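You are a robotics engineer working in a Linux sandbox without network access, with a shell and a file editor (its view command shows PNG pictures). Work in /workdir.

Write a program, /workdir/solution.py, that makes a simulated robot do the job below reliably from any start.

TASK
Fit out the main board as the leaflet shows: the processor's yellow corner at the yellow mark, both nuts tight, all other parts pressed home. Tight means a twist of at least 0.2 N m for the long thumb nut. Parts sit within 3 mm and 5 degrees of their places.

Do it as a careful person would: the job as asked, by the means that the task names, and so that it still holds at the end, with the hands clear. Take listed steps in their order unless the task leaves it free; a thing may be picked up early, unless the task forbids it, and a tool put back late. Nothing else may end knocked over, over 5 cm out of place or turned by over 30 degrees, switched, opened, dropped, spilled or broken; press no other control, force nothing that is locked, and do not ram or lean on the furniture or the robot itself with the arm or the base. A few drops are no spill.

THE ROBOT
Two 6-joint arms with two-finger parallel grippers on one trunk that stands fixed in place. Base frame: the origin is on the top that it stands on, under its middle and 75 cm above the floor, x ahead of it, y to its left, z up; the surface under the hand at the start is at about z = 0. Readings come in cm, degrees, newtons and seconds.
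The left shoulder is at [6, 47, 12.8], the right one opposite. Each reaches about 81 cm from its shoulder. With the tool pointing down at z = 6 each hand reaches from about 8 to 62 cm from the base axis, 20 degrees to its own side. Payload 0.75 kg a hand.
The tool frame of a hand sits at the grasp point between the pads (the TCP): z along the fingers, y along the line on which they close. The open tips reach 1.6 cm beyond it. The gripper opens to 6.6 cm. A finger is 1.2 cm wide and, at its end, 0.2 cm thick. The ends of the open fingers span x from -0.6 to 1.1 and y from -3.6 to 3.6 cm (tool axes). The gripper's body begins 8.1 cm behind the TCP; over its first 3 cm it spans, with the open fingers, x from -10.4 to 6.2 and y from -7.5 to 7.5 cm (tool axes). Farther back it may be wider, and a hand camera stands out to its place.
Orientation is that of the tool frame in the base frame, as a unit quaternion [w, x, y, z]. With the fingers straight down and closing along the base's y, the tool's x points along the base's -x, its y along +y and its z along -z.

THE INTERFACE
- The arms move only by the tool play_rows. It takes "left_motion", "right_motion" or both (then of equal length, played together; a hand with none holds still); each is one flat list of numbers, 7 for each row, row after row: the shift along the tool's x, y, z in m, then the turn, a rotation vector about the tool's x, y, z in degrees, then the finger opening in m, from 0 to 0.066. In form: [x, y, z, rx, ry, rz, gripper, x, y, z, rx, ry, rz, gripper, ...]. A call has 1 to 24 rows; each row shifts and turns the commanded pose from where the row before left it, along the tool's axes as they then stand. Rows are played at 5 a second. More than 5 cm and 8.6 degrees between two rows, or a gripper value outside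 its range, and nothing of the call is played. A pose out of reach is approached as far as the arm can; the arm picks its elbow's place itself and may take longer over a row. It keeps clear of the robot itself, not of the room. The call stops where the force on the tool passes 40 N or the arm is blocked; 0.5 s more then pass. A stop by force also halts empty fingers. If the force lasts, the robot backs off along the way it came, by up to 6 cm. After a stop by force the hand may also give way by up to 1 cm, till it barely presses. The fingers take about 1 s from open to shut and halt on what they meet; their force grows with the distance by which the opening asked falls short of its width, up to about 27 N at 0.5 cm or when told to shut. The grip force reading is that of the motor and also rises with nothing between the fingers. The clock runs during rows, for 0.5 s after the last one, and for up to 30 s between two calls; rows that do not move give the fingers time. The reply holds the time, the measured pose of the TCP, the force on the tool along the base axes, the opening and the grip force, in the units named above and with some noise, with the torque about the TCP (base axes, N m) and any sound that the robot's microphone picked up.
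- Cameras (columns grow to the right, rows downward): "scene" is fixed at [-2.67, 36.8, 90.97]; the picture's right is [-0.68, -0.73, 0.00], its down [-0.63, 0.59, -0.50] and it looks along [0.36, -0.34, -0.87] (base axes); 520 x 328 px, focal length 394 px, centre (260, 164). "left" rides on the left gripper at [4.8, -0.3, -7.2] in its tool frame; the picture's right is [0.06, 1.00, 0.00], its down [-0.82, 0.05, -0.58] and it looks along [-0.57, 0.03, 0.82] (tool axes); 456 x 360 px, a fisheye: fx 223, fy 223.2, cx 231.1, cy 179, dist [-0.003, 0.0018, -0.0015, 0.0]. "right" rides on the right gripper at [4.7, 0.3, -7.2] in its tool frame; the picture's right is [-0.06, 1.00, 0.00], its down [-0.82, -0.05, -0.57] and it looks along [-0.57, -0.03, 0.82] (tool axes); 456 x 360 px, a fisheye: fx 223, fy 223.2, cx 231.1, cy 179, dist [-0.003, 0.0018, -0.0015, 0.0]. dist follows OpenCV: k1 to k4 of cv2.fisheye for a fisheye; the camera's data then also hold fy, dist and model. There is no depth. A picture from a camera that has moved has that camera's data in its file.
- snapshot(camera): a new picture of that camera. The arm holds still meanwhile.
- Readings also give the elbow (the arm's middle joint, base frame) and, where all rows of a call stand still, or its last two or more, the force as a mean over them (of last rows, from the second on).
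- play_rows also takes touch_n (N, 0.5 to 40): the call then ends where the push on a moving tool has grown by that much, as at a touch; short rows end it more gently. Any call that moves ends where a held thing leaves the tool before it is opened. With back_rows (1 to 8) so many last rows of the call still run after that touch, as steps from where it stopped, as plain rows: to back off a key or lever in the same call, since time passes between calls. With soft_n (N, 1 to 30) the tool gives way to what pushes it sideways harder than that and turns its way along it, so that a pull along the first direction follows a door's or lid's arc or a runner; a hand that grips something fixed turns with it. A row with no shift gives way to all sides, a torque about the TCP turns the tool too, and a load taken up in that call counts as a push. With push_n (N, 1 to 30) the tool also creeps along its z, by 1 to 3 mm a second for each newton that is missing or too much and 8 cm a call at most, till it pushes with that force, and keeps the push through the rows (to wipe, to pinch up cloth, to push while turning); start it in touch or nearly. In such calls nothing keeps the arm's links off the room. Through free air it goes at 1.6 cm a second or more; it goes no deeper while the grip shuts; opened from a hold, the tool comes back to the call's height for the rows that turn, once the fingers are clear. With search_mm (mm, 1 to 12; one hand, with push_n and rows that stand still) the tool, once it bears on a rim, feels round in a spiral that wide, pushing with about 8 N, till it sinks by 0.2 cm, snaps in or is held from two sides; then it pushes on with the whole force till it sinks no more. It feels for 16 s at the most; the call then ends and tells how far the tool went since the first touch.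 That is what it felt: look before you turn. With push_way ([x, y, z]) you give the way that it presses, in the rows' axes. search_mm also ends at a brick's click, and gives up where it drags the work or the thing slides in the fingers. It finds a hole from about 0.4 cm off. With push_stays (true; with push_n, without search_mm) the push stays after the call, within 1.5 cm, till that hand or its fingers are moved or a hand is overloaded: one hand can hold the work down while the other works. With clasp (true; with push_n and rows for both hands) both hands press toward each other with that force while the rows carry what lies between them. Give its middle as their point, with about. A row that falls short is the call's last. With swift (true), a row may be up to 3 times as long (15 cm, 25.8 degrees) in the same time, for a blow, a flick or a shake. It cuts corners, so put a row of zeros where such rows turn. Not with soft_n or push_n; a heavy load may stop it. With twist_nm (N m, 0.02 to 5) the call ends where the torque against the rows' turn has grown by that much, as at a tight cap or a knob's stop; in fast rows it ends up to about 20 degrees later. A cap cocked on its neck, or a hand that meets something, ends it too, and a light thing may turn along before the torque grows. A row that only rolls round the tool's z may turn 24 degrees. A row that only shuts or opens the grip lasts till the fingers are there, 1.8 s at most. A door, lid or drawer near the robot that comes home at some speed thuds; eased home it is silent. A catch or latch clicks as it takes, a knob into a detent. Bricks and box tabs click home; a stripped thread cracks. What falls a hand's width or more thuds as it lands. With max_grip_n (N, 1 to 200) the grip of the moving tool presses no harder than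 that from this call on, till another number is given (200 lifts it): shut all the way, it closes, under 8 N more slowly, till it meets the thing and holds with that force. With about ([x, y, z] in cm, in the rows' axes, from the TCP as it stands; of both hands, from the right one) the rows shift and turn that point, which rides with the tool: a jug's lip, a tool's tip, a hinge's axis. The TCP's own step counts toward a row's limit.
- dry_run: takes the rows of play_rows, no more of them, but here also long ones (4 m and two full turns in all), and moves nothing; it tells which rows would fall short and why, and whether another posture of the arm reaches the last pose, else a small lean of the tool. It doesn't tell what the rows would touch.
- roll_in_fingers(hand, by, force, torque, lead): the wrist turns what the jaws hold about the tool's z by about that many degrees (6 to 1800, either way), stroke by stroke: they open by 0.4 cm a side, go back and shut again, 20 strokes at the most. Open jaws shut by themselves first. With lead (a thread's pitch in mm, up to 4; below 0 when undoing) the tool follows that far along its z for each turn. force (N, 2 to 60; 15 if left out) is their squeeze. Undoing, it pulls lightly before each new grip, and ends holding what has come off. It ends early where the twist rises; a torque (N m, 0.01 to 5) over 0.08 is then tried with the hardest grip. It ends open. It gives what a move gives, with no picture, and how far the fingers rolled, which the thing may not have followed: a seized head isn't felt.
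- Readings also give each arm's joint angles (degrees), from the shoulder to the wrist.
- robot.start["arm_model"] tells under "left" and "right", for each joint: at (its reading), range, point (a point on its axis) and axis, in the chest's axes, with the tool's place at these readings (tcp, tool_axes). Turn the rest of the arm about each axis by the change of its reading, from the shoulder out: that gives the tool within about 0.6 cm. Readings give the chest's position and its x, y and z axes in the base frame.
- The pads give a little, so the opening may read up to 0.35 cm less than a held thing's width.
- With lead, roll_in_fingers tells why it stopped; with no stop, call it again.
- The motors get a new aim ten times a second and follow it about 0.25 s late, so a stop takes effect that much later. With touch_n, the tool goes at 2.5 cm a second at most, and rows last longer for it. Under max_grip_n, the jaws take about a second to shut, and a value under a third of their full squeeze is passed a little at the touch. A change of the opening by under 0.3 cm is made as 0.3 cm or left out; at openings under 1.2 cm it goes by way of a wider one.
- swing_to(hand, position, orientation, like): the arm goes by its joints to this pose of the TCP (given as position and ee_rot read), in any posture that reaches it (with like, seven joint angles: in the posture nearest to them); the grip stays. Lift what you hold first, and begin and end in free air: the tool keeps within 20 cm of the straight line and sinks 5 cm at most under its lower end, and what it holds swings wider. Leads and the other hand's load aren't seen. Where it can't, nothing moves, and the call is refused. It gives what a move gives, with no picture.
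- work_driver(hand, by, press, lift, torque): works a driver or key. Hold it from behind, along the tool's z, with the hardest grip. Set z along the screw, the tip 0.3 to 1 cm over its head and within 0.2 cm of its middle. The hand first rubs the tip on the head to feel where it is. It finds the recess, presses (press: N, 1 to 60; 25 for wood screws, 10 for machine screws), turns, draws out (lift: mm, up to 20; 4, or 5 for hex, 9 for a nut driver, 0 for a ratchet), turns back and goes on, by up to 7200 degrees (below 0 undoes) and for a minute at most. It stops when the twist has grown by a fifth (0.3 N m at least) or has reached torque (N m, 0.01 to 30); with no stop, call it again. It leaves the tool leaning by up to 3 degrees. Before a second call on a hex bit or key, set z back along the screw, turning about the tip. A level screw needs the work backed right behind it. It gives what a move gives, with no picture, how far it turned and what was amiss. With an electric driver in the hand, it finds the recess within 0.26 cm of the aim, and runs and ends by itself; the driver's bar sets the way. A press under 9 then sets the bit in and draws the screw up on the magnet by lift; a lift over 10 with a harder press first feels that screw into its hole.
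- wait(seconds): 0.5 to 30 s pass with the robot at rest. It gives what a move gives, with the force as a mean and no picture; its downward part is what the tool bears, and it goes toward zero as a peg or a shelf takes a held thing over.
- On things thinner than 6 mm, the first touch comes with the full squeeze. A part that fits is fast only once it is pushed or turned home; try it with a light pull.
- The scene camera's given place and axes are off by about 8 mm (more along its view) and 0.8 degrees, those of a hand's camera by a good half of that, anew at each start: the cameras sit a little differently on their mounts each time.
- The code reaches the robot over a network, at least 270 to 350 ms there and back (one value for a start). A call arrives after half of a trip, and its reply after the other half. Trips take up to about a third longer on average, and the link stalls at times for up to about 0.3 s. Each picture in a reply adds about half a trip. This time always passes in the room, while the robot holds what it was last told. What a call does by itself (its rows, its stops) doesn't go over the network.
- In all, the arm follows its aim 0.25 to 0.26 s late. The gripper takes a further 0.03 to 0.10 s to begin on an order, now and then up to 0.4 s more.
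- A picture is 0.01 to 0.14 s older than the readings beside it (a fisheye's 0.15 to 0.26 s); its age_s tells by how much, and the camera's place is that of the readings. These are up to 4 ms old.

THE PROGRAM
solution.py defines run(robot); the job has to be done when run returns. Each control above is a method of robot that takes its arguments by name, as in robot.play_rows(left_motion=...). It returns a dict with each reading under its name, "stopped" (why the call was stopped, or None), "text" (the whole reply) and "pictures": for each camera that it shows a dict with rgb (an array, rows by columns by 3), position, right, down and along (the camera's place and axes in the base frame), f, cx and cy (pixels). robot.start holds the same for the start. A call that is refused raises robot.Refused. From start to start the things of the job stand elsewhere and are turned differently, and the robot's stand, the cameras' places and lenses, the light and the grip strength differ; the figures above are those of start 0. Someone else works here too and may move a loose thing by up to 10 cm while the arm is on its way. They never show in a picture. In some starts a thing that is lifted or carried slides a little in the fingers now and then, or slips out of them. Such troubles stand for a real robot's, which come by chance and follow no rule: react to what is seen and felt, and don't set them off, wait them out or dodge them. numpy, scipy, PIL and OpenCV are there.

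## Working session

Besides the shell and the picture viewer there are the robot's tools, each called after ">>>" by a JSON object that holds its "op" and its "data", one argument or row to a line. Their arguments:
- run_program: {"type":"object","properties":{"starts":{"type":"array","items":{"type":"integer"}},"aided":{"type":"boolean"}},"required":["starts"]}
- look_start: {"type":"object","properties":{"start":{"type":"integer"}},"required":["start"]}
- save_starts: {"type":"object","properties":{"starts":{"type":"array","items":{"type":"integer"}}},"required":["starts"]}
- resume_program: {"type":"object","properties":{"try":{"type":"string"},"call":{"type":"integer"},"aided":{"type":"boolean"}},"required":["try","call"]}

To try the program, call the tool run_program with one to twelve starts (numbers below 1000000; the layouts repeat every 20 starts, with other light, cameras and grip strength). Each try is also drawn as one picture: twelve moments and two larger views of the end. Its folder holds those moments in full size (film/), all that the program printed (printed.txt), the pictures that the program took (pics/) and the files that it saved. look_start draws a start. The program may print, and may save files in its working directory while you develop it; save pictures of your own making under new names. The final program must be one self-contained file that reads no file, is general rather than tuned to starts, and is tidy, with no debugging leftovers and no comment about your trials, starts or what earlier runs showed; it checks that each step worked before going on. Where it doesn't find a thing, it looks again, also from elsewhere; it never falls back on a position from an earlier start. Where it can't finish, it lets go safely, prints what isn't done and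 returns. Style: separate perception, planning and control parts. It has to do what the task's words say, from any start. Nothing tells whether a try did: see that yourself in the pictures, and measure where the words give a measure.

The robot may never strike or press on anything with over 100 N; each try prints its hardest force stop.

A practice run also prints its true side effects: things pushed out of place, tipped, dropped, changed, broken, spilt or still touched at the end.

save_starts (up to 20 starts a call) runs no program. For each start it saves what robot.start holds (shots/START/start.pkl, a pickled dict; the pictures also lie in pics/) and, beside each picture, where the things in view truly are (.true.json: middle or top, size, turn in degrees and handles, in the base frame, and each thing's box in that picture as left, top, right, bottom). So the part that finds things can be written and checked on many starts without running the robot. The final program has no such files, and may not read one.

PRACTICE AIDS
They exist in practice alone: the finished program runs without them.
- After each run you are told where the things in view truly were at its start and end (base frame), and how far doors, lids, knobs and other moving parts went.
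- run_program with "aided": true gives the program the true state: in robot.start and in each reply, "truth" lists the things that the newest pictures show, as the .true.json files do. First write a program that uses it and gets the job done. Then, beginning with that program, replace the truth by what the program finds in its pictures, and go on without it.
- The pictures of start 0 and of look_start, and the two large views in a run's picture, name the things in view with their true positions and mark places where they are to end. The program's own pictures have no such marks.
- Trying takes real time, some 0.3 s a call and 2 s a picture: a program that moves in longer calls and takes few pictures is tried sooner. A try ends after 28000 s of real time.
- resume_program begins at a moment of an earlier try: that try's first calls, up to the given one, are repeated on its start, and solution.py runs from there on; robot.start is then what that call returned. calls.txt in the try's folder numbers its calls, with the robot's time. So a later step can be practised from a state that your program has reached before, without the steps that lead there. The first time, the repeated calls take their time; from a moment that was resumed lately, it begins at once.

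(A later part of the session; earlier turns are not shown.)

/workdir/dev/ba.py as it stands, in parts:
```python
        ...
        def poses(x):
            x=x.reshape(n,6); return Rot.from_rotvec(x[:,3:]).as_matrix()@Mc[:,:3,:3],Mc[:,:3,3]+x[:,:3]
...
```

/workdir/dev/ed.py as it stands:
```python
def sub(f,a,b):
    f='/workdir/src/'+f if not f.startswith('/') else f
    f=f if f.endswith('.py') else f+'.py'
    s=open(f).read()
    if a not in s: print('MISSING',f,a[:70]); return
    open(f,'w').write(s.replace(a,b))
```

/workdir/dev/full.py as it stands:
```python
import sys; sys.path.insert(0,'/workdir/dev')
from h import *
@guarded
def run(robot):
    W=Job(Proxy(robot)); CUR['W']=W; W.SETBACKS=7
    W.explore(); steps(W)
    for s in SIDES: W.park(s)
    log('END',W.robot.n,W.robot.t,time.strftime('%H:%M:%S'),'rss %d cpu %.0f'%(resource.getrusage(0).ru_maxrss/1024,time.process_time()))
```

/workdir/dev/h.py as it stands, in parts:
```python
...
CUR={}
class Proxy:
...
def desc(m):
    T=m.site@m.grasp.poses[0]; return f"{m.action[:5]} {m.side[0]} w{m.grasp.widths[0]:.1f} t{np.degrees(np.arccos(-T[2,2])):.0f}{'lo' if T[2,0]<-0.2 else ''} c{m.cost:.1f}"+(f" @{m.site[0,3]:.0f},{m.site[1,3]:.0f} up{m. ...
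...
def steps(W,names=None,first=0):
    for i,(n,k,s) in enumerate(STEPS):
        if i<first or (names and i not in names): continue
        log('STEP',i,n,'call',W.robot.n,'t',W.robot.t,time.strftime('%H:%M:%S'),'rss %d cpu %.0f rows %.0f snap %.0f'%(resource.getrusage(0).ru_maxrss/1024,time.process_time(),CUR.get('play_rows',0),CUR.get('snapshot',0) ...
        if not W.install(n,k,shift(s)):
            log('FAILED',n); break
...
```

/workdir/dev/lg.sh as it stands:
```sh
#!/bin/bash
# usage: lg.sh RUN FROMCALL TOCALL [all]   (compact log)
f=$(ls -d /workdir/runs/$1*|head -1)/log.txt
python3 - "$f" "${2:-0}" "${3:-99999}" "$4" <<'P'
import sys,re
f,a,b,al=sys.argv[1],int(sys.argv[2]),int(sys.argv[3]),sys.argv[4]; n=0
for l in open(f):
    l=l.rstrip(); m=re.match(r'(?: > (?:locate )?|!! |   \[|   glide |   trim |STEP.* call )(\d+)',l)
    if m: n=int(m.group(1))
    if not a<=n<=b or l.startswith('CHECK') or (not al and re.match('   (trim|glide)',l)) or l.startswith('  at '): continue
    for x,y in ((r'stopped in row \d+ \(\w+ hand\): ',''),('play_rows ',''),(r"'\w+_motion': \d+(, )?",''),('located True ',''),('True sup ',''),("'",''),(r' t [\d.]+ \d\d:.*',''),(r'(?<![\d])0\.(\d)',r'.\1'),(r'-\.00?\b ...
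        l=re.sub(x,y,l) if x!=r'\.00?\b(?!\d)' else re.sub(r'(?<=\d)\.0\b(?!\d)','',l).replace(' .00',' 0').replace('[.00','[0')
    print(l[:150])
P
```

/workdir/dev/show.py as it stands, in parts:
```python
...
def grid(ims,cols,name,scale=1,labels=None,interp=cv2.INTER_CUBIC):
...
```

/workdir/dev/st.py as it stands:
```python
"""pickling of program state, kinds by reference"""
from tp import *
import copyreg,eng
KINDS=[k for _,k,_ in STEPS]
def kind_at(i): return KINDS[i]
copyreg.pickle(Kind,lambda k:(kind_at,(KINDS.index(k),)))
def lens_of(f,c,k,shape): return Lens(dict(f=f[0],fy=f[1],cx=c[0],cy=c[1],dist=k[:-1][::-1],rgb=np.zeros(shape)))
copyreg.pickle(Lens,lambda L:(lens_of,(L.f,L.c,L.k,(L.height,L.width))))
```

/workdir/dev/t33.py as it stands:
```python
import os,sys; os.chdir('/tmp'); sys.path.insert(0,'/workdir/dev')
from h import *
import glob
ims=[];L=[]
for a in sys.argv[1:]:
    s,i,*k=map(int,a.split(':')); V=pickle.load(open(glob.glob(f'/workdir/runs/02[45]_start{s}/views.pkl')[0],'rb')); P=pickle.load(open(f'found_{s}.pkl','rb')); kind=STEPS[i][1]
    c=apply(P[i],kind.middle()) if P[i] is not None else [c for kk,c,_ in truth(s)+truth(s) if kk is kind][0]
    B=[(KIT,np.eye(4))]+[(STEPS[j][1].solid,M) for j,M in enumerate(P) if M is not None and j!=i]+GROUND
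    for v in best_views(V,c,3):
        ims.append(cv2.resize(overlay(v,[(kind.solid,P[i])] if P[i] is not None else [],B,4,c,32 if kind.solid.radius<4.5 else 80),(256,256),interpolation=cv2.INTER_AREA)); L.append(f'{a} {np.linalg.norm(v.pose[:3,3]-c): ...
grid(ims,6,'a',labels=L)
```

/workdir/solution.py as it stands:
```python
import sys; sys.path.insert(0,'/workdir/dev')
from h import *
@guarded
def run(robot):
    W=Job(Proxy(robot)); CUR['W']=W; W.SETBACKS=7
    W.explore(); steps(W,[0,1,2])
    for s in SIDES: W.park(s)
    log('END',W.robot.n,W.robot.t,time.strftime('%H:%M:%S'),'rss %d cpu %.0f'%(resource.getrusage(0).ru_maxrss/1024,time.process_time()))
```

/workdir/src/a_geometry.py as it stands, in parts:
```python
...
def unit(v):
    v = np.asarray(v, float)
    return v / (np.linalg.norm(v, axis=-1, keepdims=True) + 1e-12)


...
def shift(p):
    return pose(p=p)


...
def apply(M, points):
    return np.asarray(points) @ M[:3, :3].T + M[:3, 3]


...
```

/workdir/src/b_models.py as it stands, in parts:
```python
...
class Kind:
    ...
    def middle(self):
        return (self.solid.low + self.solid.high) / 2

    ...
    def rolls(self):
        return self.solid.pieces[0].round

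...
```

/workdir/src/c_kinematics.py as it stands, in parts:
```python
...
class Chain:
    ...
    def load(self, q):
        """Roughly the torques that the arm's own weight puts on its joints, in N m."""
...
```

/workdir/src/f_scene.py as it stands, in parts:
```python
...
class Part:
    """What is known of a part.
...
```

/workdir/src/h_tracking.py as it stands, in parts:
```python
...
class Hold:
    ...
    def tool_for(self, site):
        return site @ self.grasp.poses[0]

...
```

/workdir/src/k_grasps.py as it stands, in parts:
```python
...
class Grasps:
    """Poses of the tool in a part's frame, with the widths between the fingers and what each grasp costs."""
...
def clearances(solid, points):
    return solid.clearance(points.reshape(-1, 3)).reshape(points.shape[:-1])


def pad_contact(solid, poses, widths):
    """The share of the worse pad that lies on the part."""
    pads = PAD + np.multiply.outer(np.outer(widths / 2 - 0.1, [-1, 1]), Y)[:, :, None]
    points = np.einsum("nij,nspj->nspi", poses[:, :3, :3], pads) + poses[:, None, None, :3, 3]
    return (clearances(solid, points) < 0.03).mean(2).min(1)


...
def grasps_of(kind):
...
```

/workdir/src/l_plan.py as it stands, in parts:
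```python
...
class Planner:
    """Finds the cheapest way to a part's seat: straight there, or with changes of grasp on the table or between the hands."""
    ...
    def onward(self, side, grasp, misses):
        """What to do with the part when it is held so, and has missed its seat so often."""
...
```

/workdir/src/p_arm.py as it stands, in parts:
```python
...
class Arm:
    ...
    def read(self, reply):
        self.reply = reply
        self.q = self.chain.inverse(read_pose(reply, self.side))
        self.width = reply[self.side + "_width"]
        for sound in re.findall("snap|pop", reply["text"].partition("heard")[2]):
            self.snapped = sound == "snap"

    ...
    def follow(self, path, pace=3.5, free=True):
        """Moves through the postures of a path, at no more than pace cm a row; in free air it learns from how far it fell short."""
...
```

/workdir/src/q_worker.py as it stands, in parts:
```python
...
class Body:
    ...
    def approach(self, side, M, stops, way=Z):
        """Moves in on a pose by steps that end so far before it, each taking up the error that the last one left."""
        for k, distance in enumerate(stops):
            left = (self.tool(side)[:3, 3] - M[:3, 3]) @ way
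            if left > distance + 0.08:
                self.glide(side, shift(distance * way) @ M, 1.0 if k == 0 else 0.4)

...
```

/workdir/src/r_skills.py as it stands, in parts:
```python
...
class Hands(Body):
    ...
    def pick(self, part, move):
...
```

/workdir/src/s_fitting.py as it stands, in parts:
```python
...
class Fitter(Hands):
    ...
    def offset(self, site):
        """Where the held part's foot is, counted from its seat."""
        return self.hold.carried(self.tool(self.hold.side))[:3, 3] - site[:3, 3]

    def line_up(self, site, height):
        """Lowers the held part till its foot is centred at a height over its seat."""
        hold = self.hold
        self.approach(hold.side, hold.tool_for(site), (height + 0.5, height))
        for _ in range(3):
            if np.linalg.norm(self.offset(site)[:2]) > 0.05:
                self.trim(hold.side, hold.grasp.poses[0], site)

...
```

```bash
cd /workdir; cat dev/pick_shots.py; ls runs/026_start0/shots runs/026_start7/shots | tr '\n' ' '; dev/lg.sh 026_start7 40 60 all; dev/lg.sh 026_start7 110 119 all;  dev/lg.sh 026_start0 60 70 all; sed -n 64,70p runs/026_start0/calls.txt | cut -c1-200
```

```text
import sys,glob,cv2,re
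from show import grid
run,pat=sys.argv[1],sys.argv[2]; ims=[];lab=[]
for d in sorted(glob.glob(f'/workdir/runs/{run}_start*')):
    for l in open(d+'/log.txt'):
        m=re.match(r'!! (\d+) (.*)',l)
        if m and re.search(pat,l):
            fs=[f for f in sorted(glob.glob(d+'/shots/*.png')) if int(f[-8:-4])<=int(m.group(1))]
            im=cv2.imread(fs[-1])[...,::-1].copy(); cv2.putText(im,d.split('_')[-1],(3,292),0,0.5,(255,0,0),1); ims.append(im)
grid(ims[:18],6,'a',labels=['']*99); print(len(ims))
runs/026_start0/shots: 0046.png 0052.png 0054.png 0060.png 0064.png 0076.png 0083.png 0087.png 0090.png 0099.png 0111.png 0119.png 0125.png 0127.png  runs/026_start7/shots: 0045.png 0051.png 0053.png 0062.png 0065.png 0077.png 0089.png 0095.png 0097.png 0105.png 0113.png 0125.png 0131.png 0136.png 0140.png 0150.png 0156.png 0158.png 0164.png 0166.png 0174.png 0180.png 0183.png STEP 0 processor call 42
 > 42 pick r w3.8 t2 c1.9
 confirm ok [.01 0 0 | .3 -.3 .1] T[.03 -.04 -.06] yaw -90/0 tilt 0/2
 glide 46 err [.08 -.03 -.03 | 0 -.1 .0] F [1.2, 2.1, 5.4]
 glide 47 err [-.02 -.08 .01 | -.1 -.2 0] F [1.9, 1.9, 4.6]
 glide 48 err [-.10 -.01 .01 | .0 .2 -.1] F [.3, .4, 3.8]
 closed [-.10 -.01 .01 | .0 .2 -.1] then [.01 -.06 -.10 | -.2 .1 -.1]
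 glide 50 err [-.04 -.01 .02 | -.3 .2 .0] F [-.3, -.3, -8.7]
 held1 True m 1.26 1.29 [-.02 .04 -.08 | .2 .8 0] w 3.68 T[.02 -.06 -.06] yaw -90/-0 tilt 0/2
 > 51 seat r w3.8 t1 c1.4
 held1 True m 1.36 1.40 [.02 0 -.03 | .0 -.4 .0] w 3.68 T[.06 -.03 -.08] yaw -90/-0 tilt 2/0
 glide 54 err [.07 .01 .10 | .0 -.1 -.3] F [18.5, 25, .2]
 glide 55 err [.09 -.04 -.05 | .0 -.1 -.2] F [10.9, 14.3, 2.6]
 trim 56 [-.03 .05 .57 | .2 .2 -.1]
 trim 57 [.09 .02 .79 | .3 .1 0]
 trim 58 [-.02 -.09 .94 | -.1 .5 .2]
 glide 59 err [.29 .04 .59 | .2 -.4 .0] F [4.9, 7.1, 3.9]
 > 110 pick l w1.4 t30 c3.7
 confirm ok [-.01 .01 .01 | -.1 -.1 .6] T[.04 -.05 0] yaw -21/159 tilt 90/90
 glide 114 err [0 -.06 -.09 | .2 .3 -.3] F [.2, -.3, 4.2]
 glide 115 err [-.06 -.01 -.11 | -.2 -.1 .2] F [3.7, -3.4, 4.3]
 glide 116 err [.05 -.12 .04 | -.1 -.2 .2] F [-11.7, 10.5, .9]
!! 118 beeper: the fingers did not meet as they should
 glide 119 err [0 -.01 -.09 | .2 .1 .2] F [1.4, -2.2, -6.4]
 > locate 119 [12.041 18.655 1.502]
 find 2 views (array([12.48, 18.54, 1.48]), array([-.54, -.84, -0. ]), np.True_, T[.08 -.06 -.02] yaw -22/158 tilt 90/90)
STEP 1 beeper call 60
 > 60 pick l w1.4 t35 c3.9
 confirm ok [.01 0 0 | -2.1 1.5 0] T[-.01 .05 -.03] yaw 50/51 tilt 90/90
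 glide 65 err [-.02 -.13 0 | .1 -.2 .2] F [-.4, -2.5, 4.3]
 glide 66 err [.09 -.07 0 | .1 -.1 .1] F [.7, -1.1, 4.9]
 glide 67 err [-.12 .03 -.04 | -.2 .4 .2] F [-.1, -1.9, 3.7]
!! 69 beeper: the fingers did not meet as they should
 glide 70 err [-.04 -.04 -.07 | -.1 .1 -.2] F [-.2, -.6, -8]
 > locate 70 [-2.814 16.753 1.471]
 find 2 views (array([-2.5 , 16.93, 1.49]), array([ .9 , -.43, 0. ]), np.True_, T[0 .03 -.01] yaw 52/52 tilt 90/90)
64 158.9 s snapshot
65 161.3 s play_rows
66 162.8 s play_rows
67 164.1 s play_rows
68 165.8 s play_rows
69 167.5 s play_rows
70 169.3 s play_rows
```

```bash
cd /workdir; cat > dev/sh.py <<'E'
import sys,glob,cv2
from show import grid
ims=[]
for a in sys.argv[1:]:
    run,ns=a.split(':'); d=glob.glob(f'/workdir/runs/{run}*')[0]; fs=sorted(glob.glob(d+'/shots/*.png'))
    for n in ns.split(','):
        if '-' in n: lo,hi=map(int,n.split('-')); sel=[f for f in fs if lo<=int(f[-8:-4])<=hi]
        else: sel=[min(fs,key=lambda f:abs(int(f[-8:-4])-int(n)))]
        ims+=[cv2.imread(f)[...,::-1].copy() for f in sel]
grid(ims[:20],min(5,len(ims)),'a',labels=['']*99); print(len(ims))
E
cd dev; python3 sh.py 026_start7:53,62,113,131,136 026_start0:64,83,87,111,127
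```

```text
10
```

View /workdir/v/a.png

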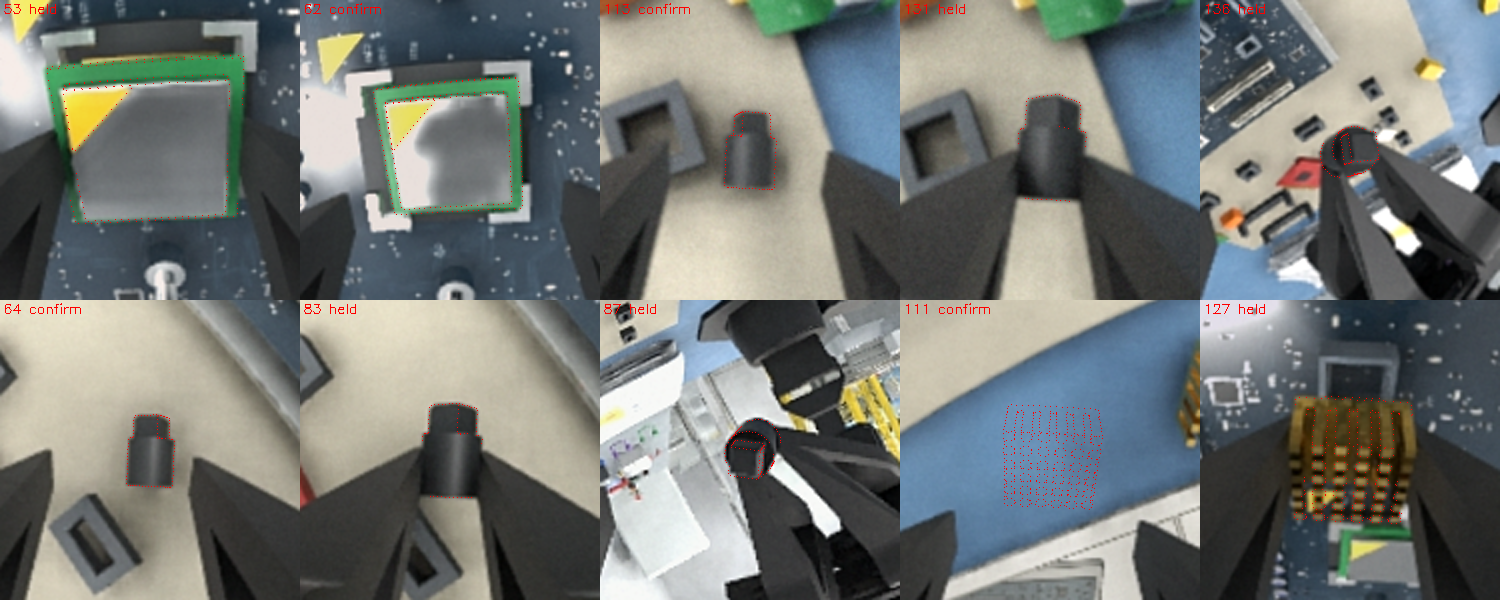

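```bash
cd /workdir; cat > dev/fl.py <<'E'
import sys,pickle,glob,numpy as np
np.set_printoptions(precision=2,suppress=True,linewidth=200)
f=open(glob.glob(f'/workdir/runs/{sys.argv[1]}*/follow.pkl')[0],'rb'); a,b=map(int,sys.argv[2:4]); D=np.degrees
while True:
    try: n,side,q0,path,aim,q,bias,load=pickle.load(f)
    except EOFError: break
    if a<=n<=b: print(n,side[0],'want',D(path[-1]-q0)[:5],'short',D(path[-1]-q)[:5],'aim-q',D(aim-q)[:5],'bias',D(bias)[:5])
E
python3 dev/fl.py 026_start7 43 60; python3 dev/fl.py 026_start7 95 104
```

```text
44 r want [-24.65  11.31  -2.25  -1.42  -2.21] short [-0.05  0.09  0.46  0.18 -0.23] aim-q [-0.2  -0.35 -0.3  -0.01 -0.18] bias [-0.07 -0.2   0.16 -0.02 -0.01]
46 r want [-0.    1.25  2.26  0.05 -3.66] short [ 0.04 -0.05  0.01  0.15  0.11] aim-q [-0.02 -0.42  0.15  0.04 -0.01] bias [-0.07 -0.2   0.16 -0.02  0.02]
47 r want [ 0.03  0.74  0.6   0.14 -1.28] short [-0.02  0.15 -0.23  0.18  0.14] aim-q [ 0.01 -0.25 -0.07  0.23  0.09] bias [-0.07 -0.2   0.16 -0.02  0.02]
48 r want [-0.02  0.58  0.06  0.17 -0.59] short [-0.01  0.04 -0.04 -0.21 -0.16] aim-q [-0.05 -0.28 -0.02 -0.05 -0.14] bias [-0.07 -0.2   0.16 -0.02  0.02]
50 r want [ 0.02 -2.72 -2.19  0.05  4.9 ] short [-0.03 -0.13  0.23  0.01 -0.45] aim-q [-0.11 -1.98 -0.39 -0.11 -0.24] bias [-0.07 -0.23  0.23 -0.02 -0.11]
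52 r want [  5.59  32.31 -57.96   0.29  23.6 ] short [-0.15 -0.16 -0.    0.06  0.19] aim-q [-0.13 -0.76 -0.51  0.08  0.18] bias [-0.11 -0.28  0.23 -0.02 -0.05]
54 r want [-0.3  -0.65  2.53  0.34 -2.22] short [ 0.03 -0.08  0.33  0.06 -0.19] aim-q [-0.18 -2.7   0.49  0.12 -0.35] bias [-0.11 -0.28  0.33 -0.02 -0.11]
55 r want [ 0.03  0.02  1.09  0.06 -1.06] short [ 0.07 -0.   -0.1   0.06  0.17] aim-q [-0.07 -1.66  0.29 -0.07 -0.12] bias [-0.11 -0.28  0.33 -0.02 -0.11]
56 r want [0.   0.   0.   0.25 0.06] short [-0.01 -0.05  0.34 -0.1  -0.29] aim-q [-0.12 -1.68  0.22 -0.   -0.43] bias [-0.11 -0.28  0.33 -0.02 -0.11]
57 r want [ 0.    0.    0.   -0.14  0.05] short [ 0.1   0.04  0.34 -0.11 -0.22] aim-q [-0.01 -1.59  0.22 -0.3  -0.34] bias [-0.11 -0.28  0.33 -0.02 -0.11]
58 r want [0.   0.   0.   0.15 0.17] short [-0.   -0.03  0.36  0.1  -0.6 ] aim-q [-0.11 -1.67  0.24  0.15 -0.53] bias [-0.11 -0.28  0.33 -0.02 -0.11]
59 r want [ 0.16  0.    1.23 -0.33 -1.56] short [ 0.13 -0.1   1.32  0.22 -0.82] aim-q [ 0.12 -1.74  1.65  0.03 -1.03] bias [-0.11 -0.28  0.33 -0.02 -0.11]
96 r want [-0.81  1.64 -0.49  2.13 -0.08] short [-0.18 -0.06  0.48  0.03 -0.4 ] aim-q [-0.26 -1.14  0.43  0.23 -0.63] bias [ 0.02 -0.71  0.87  0.04 -0.35]
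98 r want [-0.31  0.25  1.42  0.28 -1.52] short [-0.14  0.13 -0.06  0.08 -0.21] aim-q [-0.33 -0.98  0.73  0.31 -0.66] bias [ 0.02 -0.71  0.87  0.04 -0.35]
99 r want [-0.15  0.22  0.72  0.08 -1.09] short [ 0.01 -0.02  0.21  0.09 -0.33] aim-q [-0.26 -1.06  0.96  0.05 -0.91] bias [ 0.02 -0.71  0.87  0.04 -0.35]
100 r want [ 0.    0.    0.    0.12 -0.11] short [ 0.03 -0.04 -0.27 -0.16  0.56] aim-q [ 0.05 -2.1   0.14  0.11 -0.22] bias [ 0.02 -0.71  0.87  0.04 -0.35]
101 r want [ 0.    0.    0.   -0.08  0.25] short [-0.01 -0.   -0.43 -0.05  0.26] aim-q [ 0.02 -2.07 -0.02  0.08  0.09] bias [ 0.02 -0.71  0.87  0.04 -0.35]
102 r want [ 0.    0.    0.   -0.07 -0.2 ] short [-0.04  0.02  0.03  0.02 -0.18] aim-q [-0.01 -2.05  0.44  0.14 -0.63] bias [ 0.02 -0.71  0.87  0.04 -0.35]
104 r want [ 0.01 -0.23 -5.31 -0.    5.53] short [ 0.01  0.43 -0.37 -0.05  0.19] aim-q [ 0.02 -2.63 -0.34  0.    0.02] bias [ 0.02 -0.71  0.76  0.04 -0.29]
```

```bash
cd /workdir; cat > dev/t42.py <<'E'
import os,sys; os.chdir('/tmp'); sys.path.insert(0,'/workdir/dev')
from h import *
import glob
idx=list(map(int,sys.argv[1].split(',')))
for f in sorted(glob.glob('/workdir/runs/02[45]_start*/cp_[0s].pkl'))[:int(sys.argv[2])]:
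    W,n,x=pickle.load(open(f,'rb')); CUR['W']=W; W.robot=Proxy.__new__(Proxy); W.robot.n=0; out=[]; s=f.split('start')[1].split('/')[0]
    P=pickle.load(open(f'/tmp/found_{s}.pkl','rb')); W.scene.parts=[Part(k,M) for (_,k,_),M in zip(STEPS,P)]
    for i in idx:
        for j in range(i): W.scene.parts[j].pose=shift(STEPS[j][2])
        p=W.scene.parts[i]
        if p.pose is None: continue
        PL=Planner(W.eyes,W.scene,p,shift(STEPS[i][2]),lambda n:np.zeros(n)); m=PL.pick(p.pose)
        if m is None: out.append('NONE'); continue
        T=m.site@m.grasp.poses[0]; low=min(apply(T,TIP+d*X)[2] for d in (-.5,.5))-p.middle()[2]
        o=PL.onward(m.side,m.grasp,0)
        out.append(f"{desc(m)} own{m.grasp.costs[0]:.1f} low{low:.2f} -> {desc(o)[:22]}")
    print(s,' | '.join(out))
E
python3 dev/t42.py 1 18 2>&1 | cut -c1-160 | tail -20
python3 - <<'E'
import sys; sys.path.insert(0,'/workdir/dev')
from ed import sub
sub('k_grasps','''def pad_contact(solid, poses, widths):
    """The share of the worse pad that lies on the part."""
    pads = PAD + np.multiply.outer(np.outer(widths / 2 - 0.1, [-1, 1]), Y)[:, :, None]
    points = np.einsum("nij,nspj->nspi", poses[:, :3, :3], pads) + poses[:, None, None, :3, 3]
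    return (clearances(solid, points) < 0.03).mean(2).min(1)
''','''def pad_contact(kind, poses, widths):
    """The share of the worse pad that lies on the part. A round part has to be met well inside the pad."""
    pad, dent = (PAD[PAD[:, 2] < TIP[2] - 0.15], 0.01) if kind.rolls() else (PAD, 0.1)
    pads = pad + np.multiply.outer(np.outer(widths / 2 - dent, [-1, 1]), Y)[:, :, None]
    points = np.einsum("nij,nspj->nspi", poses[:, :3, :3], pads) + poses[:, None, None, :3, 3]
    return (clearances(kind.solid, points) < 0.03).mean(2).min(1)
''')
sub('k_grasps','pad_contact(kind.solid, poses, widths)','pad_contact(kind, poses, widths)')
sub('k_grasps','''    costs = 0.25 / (contact + 0.1)
    if kind is BEEPER:
        sight = unit(TIP - CAMERA_PLACE) @ np.swapaxes(poses[:, :3, :3], 1, 2)
        costs += 1.5 * (sight[:, 2] < -0.7) * (poses[:, 2, 2] > -0.95)
    return Grasps(poses, widths, costs)[''','''    return Grasps(poses, widths, 0.25 / (contact + 0.1))[''')
E
echo; python3 dev/t42.py 1 18 2>&1 | cut -c1-160 | tail -20
```

```text
1 pick l w1.4 t34 c3.8 own0.6 low-0.25 -> seat l w1.4 t60lo c2.4
10 pick l w1.4 t47 c3.3 own1.0 low-0.15 -> seat l w1.4 t45lo c1.3
12 pick l w1.4 t7 c5.0 own0.6 low-0.00 -> stage l w1.4 t0 c4.3 @
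2 pick l w1.4 t15 c4.9 own0.4 low-0.37 -> stage l w1.4 t15 c4.4 
3 pick r w1.4 t30 c5.2 own0.6 low-0.25 -> stage r w1.4 t30 c4.4 
7 pick l w1.4 t30 c4.4 own1.1 low0.01 -> seat l w1.4 t60lo c2.4
100 pick l w1.4 t36 c3.9 own1.1 low0.01 -> seat l w1.4 t60lo c2.3
104 pick l w1.4 t34 c4.0 own1.1 low0.02 -> seat l w1.4 t60lo c2.5
105 pick l w1.4 t34 c3.9 own1.1 low0.01 -> seat l w1.4 t60lo c2.5
106 pick l w1.4 t32 c3.2 own0.6 low-0.25 -> seat l w1.4 t60lo c2.3
108 pick l w1.4 t31 c3.0 own0.6 low-0.26 -> seat l w1.4 t60lo c2.3
109 pick l w1.4 t19lo c5.4 own0.6 low-0.13 -> stage l w1.4 t15lo c4.
111 pick l w1.4 t3 c4.7 own0.4 low-0.26 -> stage l w1.4 t0 c4.3 @
113 pick l w1.4 t29 c6.7 own1.2 low0.14 -> stage l w1.4 t15 c4.4 
114 pick l w1.4 t33 c3.5 own0.6 low-0.24 -> seat l w1.4 t60lo c2.5
115 pick l w1.4 t36lo c9.2 own1.0 low0.01 -> stage l w1.4 t30lo c4.
116 pick l w1.4 t30 c6.9 own1.0 low0.01 -> stage l w1.4 t30 c4.3 
117 pick r w1.4 t17 c5.3 own0.6 low-0.01 -> stage r w1.4 t0 c4.4 @

1 pick l w1.4 t34 c4.2 own1.1 low-0.25 -> seat l w1.4 t60lo c2.4
10 pick l w1.4 t46lo c5.8 own1.0 low-0.36 -> seat l w1.4 t45 c1.3
12 pick l w1.4 t7 c5.8 own1.2 low-0.00 -> stage l w1.4 t0 c4.5 @
2 pick l w1.4 t15lo c5.3 own0.7 low-0.37 -> stage l w1.4 t15lo c4.
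3 pick r w1.4 t30 c6.0 own1.1 low-0.25 -> stage r w1.4 t30 c4.7 
7 pick l w1.4 t35 c6.1 own1.1 low-0.24 -> stage l w1.4 t60lo c3.
100 pick l w1.4 t30 c4.5 own1.1 low-0.24 -> seat l w1.4 t60lo c2.4
104 pick l w1.4 t34 c4.7 own1.1 low-0.23 -> seat l w1.4 t60lo c2.5
105 pick l w1.4 t34 c4.4 own1.1 low-0.23 -> seat l w1.4 t60lo c2.4
106 pick l w1.4 t46lo c3.4 own1.0 low-0.36 -> seat l w1.4 t45 c1.3
108 pick l w1.4 t46lo c2.5 own1.0 low-0.36 -> seat l w1.4 t45 c1.3
109 pick l w1.4 t15lo c5.4 own0.7 low-0.37 -> stage l w1.4 t15lo c4.
111 pick l w1.4 t15lo c5.3 own0.7 low-0.37 -> stage l w1.4 t15lo c4.
113 pick r w1.4 t32lo c6.7 own1.1 low-0.25 -> stage r w1.4 t30lo c4.
114 pick l w1.4 t46lo c3.3 own1.0 low-0.34 -> seat l w1.4 t45 c1.4
115 NONE
116 pick l w1.4 t7 c8.6 own0.8 low-0.26 -> stage l w1.4 t0 c4.5 @
117 pick r w1.4 t14 c5.4 own0.7 low-0.37 -> stage r w1.4 t15 c4.6 
```

```bash
cd /workdir; python3 - <<'E'
import sys; sys.path.insert(0,'/workdir/dev')
from ed import sub
sub('k_grasps','''def pad_contact(kind, poses, widths):
    """The share of the worse pad that lies on the part. A round part has to be met well inside the pad."""
    pad, dent = (PAD[PAD[:, 2] < TIP[2] - 0.15], 0.01) if kind.rolls() else (PAD, 0.1)
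''','''def pad_contact(solid, poses, widths, pad=PAD, dent=0.1):
    """The share of the worse pad that lies on the part."""
''')
sub('k_grasps','return (clearances(kind.solid, points) < 0.03)','return (clearances(solid, points) < 0.03)')
sub('k_grasps','''    contact = pad_contact(kind, poses, widths)
''','''    contact = pad_contact(kind.solid, poses, widths)
    firm = pad_contact(kind.solid, poses, widths, PAD[PAD[:, 2] < TIP[2] - 0.15], 0.01) if kind.rolls() else contact
''')
sub('k_grasps','0.25 / (contact + 0.1))[','0.25 / (firm + 0.1))[')
sub('k_grasps','''def grasps_of(kind):
''','''def grasps_of(kind):
    """The ways to hold a kind of part. A round one is held firmly only where it is met well inside the pads."""
''')
sub('s_fitting','''        self.line_up(site, max(hold.part.kind.entry, lowest) + 0.2)
        self.approach(hold.side, hold.tool_for(site), (lowest,))
''','''        for _ in range(3):
            self.line_up(site, max(hold.part.kind.entry, lowest) + 0.2)
            self.approach(hold.side, hold.tool_for(site), (lowest,))
            if self.offset(site)[2] < lowest + 0.2 and np.linalg.norm(self.offset(site)[:2]) < 0.15:
                return
''')
E
python3 dev/t33.py 115:1 116:1 113:1 12:1 2>&1 | tail -3
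```

```text
(no output)
```

View /workdir/v/a.png

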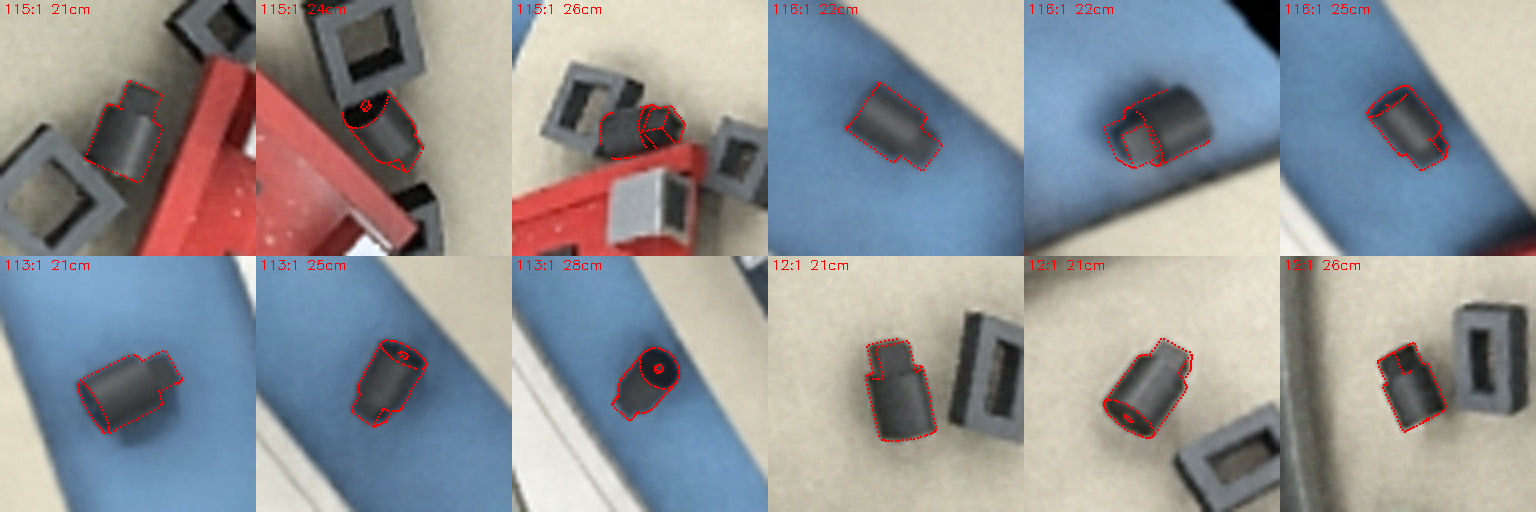

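```bash
cd /workdir; cp dev/full.py solution.py
```

```text
(no output)
```

>>> {"op": "run_program", "data": {
  "starts": [0,4,10,12,115,116],
  "aided": true
}}

```text
start 0: the program ran to its end; ended at 1463 s after 614 calls; force stops 0; side effects: none; picture: runs/027_start0/film.png
truly, at the start (base frame, cm): processor middle [33.6, -16.5, 1.9], turned -90.0 degrees; heat sink middle [47.8, -22.0, 2.3], turned -90.0 degrees; processor fan middle [44.4, -33.2, 1.6], turned 83.0 degrees; long thumb nut middle [42.2, -12.9, 1.8], turned 117.0 degrees; blue memory module middle [28.0, -22.0, 2.6], turned -90.0 degrees; long thumb nut middle [40.0, -19.7, 2.7], turned -90.0 degrees; blue memory module middle [23.4, -22.0, 2.6], turned -90.0 degrees; green network card middle [49.5, 32.8, 2.4], turned -168.0 degrees; red sound card middle [40.7, 27.3, 1.5], turned 84.0 degrees; chipset cooler middle [54.4, 10.9, 1.1], turned 148.0 degrees; black beeper middle [34.7, 19.7, 1.5], turned 50.0 degrees; orange firmware module middle [34.6, 32.6, 1.5], turned -106.0 degrees; purple security module middle [47.8, 26.5, 1.5], turned -114.0 degrees; teal flash module middle [53.7, 20.1, 0.8], turned 39.0 degrees; yellow loopback plug middle [15.2, 14.1, 0.6], turned -133.0 degrees; yellow loopback plug middle [22.1, 5.0, 1.4], turned 77.0 degrees
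truly, at the end (base frame, cm): processor middle [39.7, -1.5, 3.7], turned -90.0 degrees; heat sink middle [47.8, -22.0, 2.3], turned -90.0 degrees; processor fan middle [44.4, -33.2, 1.6], turned 83.0 degrees; long thumb nut middle [42.2, -12.9, 1.8], turned 117.0 degrees; blue memory module middle [28.0, -22.0, 2.6], turned -90.0 degrees; long thumb nut middle [40.0, -19.7, 2.7], turned -90.0 degrees; blue memory module middle [23.4, -22.0, 2.6], turned -90.0 degrees; green network card middle [49.7, 32.8, 2.3], turned -161.0 degrees; red sound card middle [40.7, 27.3, 1.5], turned 84.0 degrees; chipset cooler middle [37.9, 7.0, 4.2], turned 90.0 degrees; black beeper middle [31.5, 7.7, 4.2], turned 93.0 degrees; orange firmware module middle [44.1, 13.4, 4.3], turned 90.0 degrees; purple security module middle [44.1, 10.2, 4.3], turned 90.0 degrees; teal flash module middle [44.1, 7.0, 4.3], turned 90.0 degrees; yellow loopback plug middle [45.6, -1.5, 4.7], turned 90.0 degrees; yellow loopback plug middle [22.1, 5.0, 1.4], turned 77.0 degrees

start 4: the program ran to its end; ended at 2597 s after 1001 calls; force stops 0; side effects: none; picture: runs/027_start4/film.png
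truly, at the start (base frame, cm): processor middle [33.6, -21.5, 1.9], turned -90.0 degrees; heat sink middle [48.0, -33.5, 2.3], turned 73.0 degrees; processor fan middle [37.2, -30.7, 1.6], turned -113.0 degrees; long thumb nut middle [42.2, -18.9, 1.8], turned 65.0 degrees; blue memory module middle [28.0, -27.0, 2.6], turned -90.0 degrees; long thumb nut middle [40.0, -24.7, 2.7], turned -90.0 degrees; blue memory module middle [23.4, -27.0, 2.6], turned -90.0 degrees; green network card middle [52.1, 26.6, 1.5], turned -4.0 degrees; red sound card middle [39.2, 22.0, 1.5], turned 104.0 degrees; chipset cooler middle [43.5, 14.0, 1.9], turned -172.0 degrees; black beeper middle [54.5, 14.2, 0.7], turned -84.0 degrees; orange firmware module middle [44.7, 29.2, 1.5], turned 132.0 degrees; purple security module middle [32.0, 21.8, 1.5], turned -13.0 degrees; teal flash module middle [28.8, 17.3, 1.5], turned 18.0 degrees; yellow loopback plug middle [29.6, 29.1, 1.4], turned -112.0 degrees; yellow loopback plug middle [23.3, 17.1, 1.4], turned -135.0 degrees
truly, at the end (base frame, cm): heat sink middle [39.7, -6.5, 5.4], turned 90.0 degrees; processor fan middle [39.7, -6.5, 7.3], turned 90.0 degrees; long thumb nut middle [39.6, -11.6, 6.3], turned 99.0 degrees; blue memory module middle [32.7, -6.6, 4.8], turned -90.0 degrees; long thumb nut middle [39.7, -1.6, 6.3], turned 174.0 degrees; blue memory module middle [29.9, -6.5, 4.8], turned -90.0 degrees; green network card middle [34.0, 7.9, 5.9], turned -90.0 degrees; red sound card middle [34.0, 4.9, 5.9], turned -90.0 degrees; chipset cooler middle [37.9, 2.0, 4.2], turned 89.0 degrees; orange firmware module middle [44.1, 8.3, 4.3], turned 90.0 degrees; purple security module middle [44.1, 5.1, 4.3],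 turned 90.0 degrees; teal flash module middle [44.0, 1.9, 4.3], turned 90.0 degrees; yellow loopback plug middle [45.6, -2.8, 4.7], turned 90.0 degrees; yellow loopback plug middle [45.5, -6.5, 4.7], turned 90.0 degrees; white loopback plug middle [45.5, -10.3, 4.7], turned -91.0 degrees; white antistatic t-shirt middle [34.8, -52.1, 4.3], its own corners (two of the hem, then the upper outer ends) [[22.3, -52.7, 0.9], [36.8, -50.4, 0.2], [25.1, -62.6, 0.3], [26.6, -45.8, 0.1]], the middle of its top edge [47.5, -54.9, 1.3], 13% lying open

start 10: the program ran to its end; ended at 2449 s after 970 calls; force stops 1, the hardest at 40 N; side effects: mb nut1 is still touched; picture: runs/027_start10/film.png
truly, at the start (base frame, cm): processor middle [33.6, -16.5, 1.9], turned -90.0 degrees; heat sink middle [47.8, -22.0, 2.3], turned -90.0 degrees; processor fan middle [33.9, -27.2, 1.6], turned -123.0 degrees; long thumb nut middle [40.0, -14.5, 2.7], turned -90.0 degrees; blue memory module middle [28.0, -22.0, 2.6], turned -90.0 degrees; long thumb nut middle [38.8, -19.8, 1.8], turned 71.0 degrees; blue memory module middle [23.4, -22.0, 2.6], turned -90.0 degrees; green network card middle [53.0, 35.0, 1.3], turned 25.0 degrees; red sound card middle [34.4, 27.5, 1.6], turned 124.0 degrees; chipset cooler middle [54.3, 15.2, 1.2], turned 83.0 degrees; black beeper middle [44.4, 24.4, 1.5], turned -29.0 degrees; orange firmware module middle [43.9, 32.2, 1.7], turned 90.0 degrees; purple security module middle [53.4, 27.6, 0.8], turned 11.0 degrees; teal flash module middle [29.8, 19.4, 1.5], turned -132.0 degrees; yellow loopback plug middle [19.2, 13.3, 1.1], turned -40.0 degrees; yellow loopback plug middle [21.9, 16.8, 1.4], turned -136.0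 degrees
truly, at the end (base frame, cm): heat sink middle [39.0, -2.0, 5.4], turned -93.0 degrees; processor fan middle [33.9, -27.2, 1.6], turned -123.0 degrees; long thumb nut middle [39.3, 2.9, 6.3], turned -142.0 degrees; blue memory module middle [28.0, -22.0, 2.6], turned -90.0 degrees; long thumb nut middle [38.8, -7.1, 6.9], turned -55.0 degrees; blue memory module middle [23.4, -22.0, 2.6], turned -90.0 degrees; green network card middle [53.3, 35.1, 1.3], turned 27.0 degrees; red sound card middle [30.3, 27.8, 1.6], turned -71.0 degrees; chipset cooler middle [37.7, 6.5, 4.2], turned -2.0 degrees; black beeper middle [31.3, 7.5, 4.2], turned 88.0 degrees; orange firmware module middle [44.2, 12.6, 4.3], turned 87.0 degrees; purple security module middle [44.0, 9.4, 4.3], turned 87.0 degrees; teal flash module middle [43.9, 6.2, 4.3], turned 88.0 degrees; yellow loopback plug middle [45.1, 1.4, 4.7], turned 87.0 degrees; yellow loopback plug middle [45.0, -2.3, 4.7], turned 87.0 degrees; white loopback plug middle [44.8, -6.0, 4.7], turned 87.0 degrees

start 12: the program ran to its end; ended at 1941 s after 711 calls; force stops 0; side effects: none; picture: runs/027_start12/film.png
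truly, at the start (base frame, cm): processor middle [33.6, -26.5, 1.9], turned -90.0 degrees; heat sink middle [51.4, -37.9, 2.3], turned -125.0 degrees; processor fan middle [38.8, -40.6, 1.6], turned 5.0 degrees; long thumb nut middle [42.0, -24.9, 1.8], turned -93.0 degrees; blue memory module middle [28.0, -32.0, 2.6], turned -90.0 degrees; long thumb nut middle [40.0, -29.7, 2.7], turned -90.0 degrees; blue memory module middle [23.4, -32.0, 2.6], turned -90.0 degrees; green network card middle [39.3, 30.2, 0.8], turned -151.0 degrees; red sound card middle [50.7, 18.6, 1.5], turned -49.0 degrees; chipset cooler middle [53.3, 11.4, 1.1], turned -50.0 degrees; black beeper middle [34.4, 10.4, 1.5], turned -65.0 degrees; orange firmware module middle [39.6, 23.1, 1.5], turned -160.0 degrees; purple security module middle [51.9, 25.1, 1.5], turned 16.0 degrees; teal flash module middle [39.9, 9.0, 1.5], turned -103.0 degrees; yellow loopback plug middle [12.9, 27.0, 0.6], turned -35.0 degrees; yellow loopback plug middle [18.0, 19.8, 0.6], turned -24.0 degrees
truly, at the end (base frame, cm): heat sink middle [39.6, -11.6, 5.4], turned -90.0 degrees; processor fan middle [39.6, -11.6, 7.3], turned -90.0 degrees; long thumb nut middle [39.6, -6.6, 6.3], turned 23.0 degrees; blue memory module middle [32.7, -11.6, 4.8], turned -90.0 degrees; long thumb nut middle [39.5, -16.6, 6.3], turned 139.0 degrees; blue memory module middle [29.9, -11.6, 4.8], turned -90.0 degrees; green network card middle [39.4, 30.2, 0.7], turned 180.0 degrees; red sound card middle [33.9, -0.1, 5.9], turned -90.0 degrees; chipset cooler middle [37.8, -3.1, 4.2], turned -91.0 degrees; black beeper middle [31.4, -2.4, 4.2], turned 88.0 degrees; orange firmware module middle [44.0, 3.2, 4.3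], turned 90.0 degrees; yellow loopback plug middle [45.5, -8.0, 4.7], turned 90.0 degrees; yellow loopback plug middle [45.5, -11.7, 4.7], turned 90.0 degrees; white loopback plug middle [45.4, -15.4, 4.7], turned 89.0 degrees; folded white t-shirt middle [37.7, 48.4, 2.9], turned -89.0 degrees; folded white t-shirt middle [39.5, 47.7, 0.9], turned -91.0 degrees

start 115: the program ran to its end; ended at 351 s after 104 calls; force stops 0; side effects: none; picture: runs/027_start115/film.png
truly, at the start (base frame, cm): processor middle [33.6, -16.5, 1.9], turned -90.0 degrees; heat sink middle [54.1, -29.8, 2.1], turned -170.0 degrees; processor fan middle [34.2, -28.7, 1.6], turned -143.0 degrees; long thumb nut middle [41.9, -13.5, 1.8], turned -18.0 degrees; blue memory module middle [28.0, -22.0, 2.6], turned -90.0 degrees; long thumb nut middle [44.4, -18.3, 1.8], turned 155.0 degrees; blue memory module middle [23.4, -22.0, 2.6], turned -90.0 degrees; green network card middle [52.6, 31.0, 1.4], turned 0.0 degrees; red sound card middle [44.1, 27.2, 2.4], turned -15.0 degrees; chipset cooler middle [54.3, 22.8, 1.2], turned -79.0 degrees; black beeper middle [44.5, 23.1, 1.5], turned -66.0 degrees; orange firmware module middle [32.0, 32.2, 1.5], turned 140.0 degrees; purple security module middle [32.3, 38.1, 1.5], turned -56.0 degrees; teal flash module middle [33.3, 25.5, 1.5], turned -105.0 degrees; yellow loopback plug middle [27.1, 31.4, 1.4], turned 67.0 degrees; yellow loopback plug middle [21.8, 35.1, 1.4], turned 175.0 degrees
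truly, at the end (base frame, cm): processor middle [39.7, -1.5, 3.7], turned -90.0 degrees; heat sink middle [54.1, -29.8, 2.1], turned -170.0 degrees; processor fan middle [34.2, -28.7, 1.6], turned -143.0 degrees; long thumb nut middle [41.9, -13.5, 1.8], turned -18.0 degrees; blue memory module middle [28.0, -22.0, 2.6], turned -90.0 degrees; long thumb nut middle [44.4, -18.3, 1.8], turned 155.0 degrees; blue memory module middle [23.4, -22.0, 2.6], turned -90.0 degrees; green network card middle [52.6, 31.0, 1.4], turned 0.0 degrees; red sound card middle [44.1, 27.2, 2.4], turned -15.0 degrees; chipset cooler middle [54.3, 22.8, 1.2], turned -79.0 degrees; black beeper middle [44.5, 23.3, 1.5], turned -63.0 degrees; orange firmware module middle [32.0, 32.2, 1.5], turned 140.0 degrees; purple security module middle [32.3, 38.1, 1.5], turned -56.0 degrees; teal flash module middle [33.3, 25.5, 1.5], turned -105.0 degrees; yellow loopback plug middle [27.1, 31.4, 1.4], turned 67.0 degrees; yellow loopback plug middle [21.8, 35.1, 1.4], turned 175.0 degrees

start 116: the program ran to its end; ended at 840 s after 376 calls; force stops 0; side effects: none; picture: runs/027_start116/film.png
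truly, at the start (base frame, cm): processor middle [33.6, -16.5, 1.9], turned -90.0 degrees; heat sink middle [52.3, -30.5, 2.3], turned 20.0 degrees; processor fan middle [37.4, -25.7, 1.6], turned 89.0 degrees; long thumb nut middle [44.8, -15.2, 1.8], turned -127.0 degrees; blue memory module middle [28.0, -22.0, 2.6], turned -90.0 degrees; long thumb nut middle [40.3, -18.4, 1.8], turned 160.0 degrees; blue memory module middle [23.4, -22.0, 2.6], turned -90.0 degrees; green network card middle [47.6, 33.4, 2.7], turned 98.0 degrees; red sound card middle [51.4, 27.3, 1.7], turned 15.0 degrees; chipset cooler middle [55.0, 4.9, 1.1], turned -131.0 degrees; black beeper middle [53.5, 20.2, 0.7], turned 96.0 degrees; orange firmware module middle [41.5, 27.5, 1.5], turned -113.0 degrees; purple security module middle [34.0, 38.0, 1.5], turned 110.0 degrees; teal flash module middle [53.6, -3.7, 1.2], turned -22.0 degrees; yellow loopback plug middle [20.1, 23.2, 1.4], turned 74.0 degrees; yellow loopback plug middle [20.9, 9.4, 1.4], turned -117.0 degrees
truly, at the end (base frame, cm): processor middle [39.7, -1.5, 3.7], turned -90.0 degrees; heat sink middle [52.4, -30.5, 2.3], turned 21.0 degrees; processor fan middle [37.4, -25.7, 1.6], turned 89.0 degrees; long thumb nut middle [44.8, -15.2, 1.8], turned -127.0 degrees; blue memory module middle [28.0, -22.0, 2.6], turned -90.0 degrees; long thumb nut middle [40.3, -18.4, 1.8], turned 160.0 degrees; blue memory module middle [23.4, -22.0, 2.6], turned -90.0 degrees; green network card middle [47.6, 33.4, 2.7], turned 98.0 degrees; red sound card middle [51.4, 27.4, 1.7], turned 15.0 degrees; chipset cooler middle [37.9, 7.0, 4.2], turned -180.0 degrees; black beeper middle [31.5, 7.7, 4.2], turned 0.0 degrees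; orange firmware module middle [44.1, 13.4, 4.2], turned 90.0 degrees; purple security module middle [44.1, 10.2, 4.3], turned 90.0 degrees; teal flash module middle [44.1, 7.0, 4.3], turned -90.0 degrees; yellow loopback plug middle [20.1, 23.2, 1.4], turned 74.0 degrees; yellow loopback plug middle [20.9, 9.4, 1.4], turned -117.0 degrees
```

```bash
cd /workdir; cat > dev/sum.py <<'E'
import sys,glob,re,collections
for d in sorted(glob.glob(f'/workdir/runs/{sys.argv[1]}_start*')):
    L=open(d+'/log.txt').read().split('\n'); steps=[(int(m.group(1)),int(m.group(2))) for l in L if (m:=re.match(r'STEP (\d+) .* call (\d+)',l))]
    end=[l for l in L if l.startswith(('END','FAILED','Traceback'))]; last=int(end[-1].split()[1]) if end and end[-1].startswith('END') else 0
    print(d.split('/')[-1],' '.join(f'{i}:{(steps[k+1][1] if k+1<len(steps) else last)-c}' for k,(i,c) in enumerate(steps)),'|',' / '.join(e[:40] for e in end))
    out=[]
    for l in L:
        if l.startswith('!!'):
            n,rest=l[3:].split(' ',1); nm,_,msg=rest.partition(': ')
            msg={'the part is not where it should be':'gone','the fingers did not meet the part as they should':'nomeet','the part did not go into its socket':'miss','the part has left the fingers':'DROP','there is no way to its seat':'NOWAY','the hand was stopped':'STOP','the hand was held up':'HELDUP','the part does not get nearer to its seat':'LOOP'}.get(msg,msg)
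            nm=nm.replace('first ','1').replace('second ','2')[:5]
            out.append((f'{nm}:' if not out or nm!=pn else '')+f'{n}{msg}'); pn=nm
    print('   ',' '.join(out))
E
python3 dev/sum.py 027
```

```text
027_start0 0:17 1:26 2:20 3:24 4:36 5:40 6:43 7:75 8:289 | FAILED second yellow plug / END 614 1462.5 17:15:57 rss 468 cpu 261
    2yell:336gone 383the part is not to be found 429the part is not to be found 475the part is not to be found 521the part is not to be found 567the part is not to be found 613the part is not to be found
027_start10 0:33 1:252 2:52 3:22 4:55 5:40 6:25 7:32 8:60 9:22 10:80 11:-715 | FAILED second nut / Traceback (most recent call last):
    proce:49STOP beepe:101miss 141miss 208miss 267miss 269HELDUP chips:354gone purpl:420miss 2yell:555gone 2nut:766miss 799gone 847miss 871miss 897miss 935miss 969miss
027_start115 0:20 1:42 | FAILED beeper / END 104 350.6 16:54:17 rss 470 cpu 145
    beepe:70STOP 74NOWAY 78NOWAY 86NOWAY 90NOWAY 95NOWAY 103NOWAY
027_start116 0:16 1:47 2:23 3:153 4:27 5:39 6:28 | FAILED white plug / END 376 839.9 17:05:11 rss 470 cpu 114
    teal :206miss 227gone white:348NOWAY 354NOWAY 358NOWAY 363NOWAY 367NOWAY 371NOWAY 375NOWAY
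027_start12 0:16 1:61 2:23 3:23 4:38 5:40 6:54 7:44 8:42 9:25 10:87 11:78 12:22 13:22 14:25 15:36 16:31 | FAILED green card / END 711 1940.4 17:29:36 rss 538 cpu 215
    beepe:91miss green:680NOWAY 686NOWAY 691NOWAY 696NOWAY 701NOWAY 705NOWAY 709NOWAY
027_start4 0:18 1:33 2:22 3:36 4:18 5:19 6:44 7:29 8:26 9:20 10:75 11:186 12:19 13:30 14:30 15:60 16:292 | END 1001 2596.8 17:51:06 rss 546 cpu 289
    2nut:386gone 434gone 460gone 500gone green:716nomeet 780miss 815miss 838gone 909miss 980miss
```

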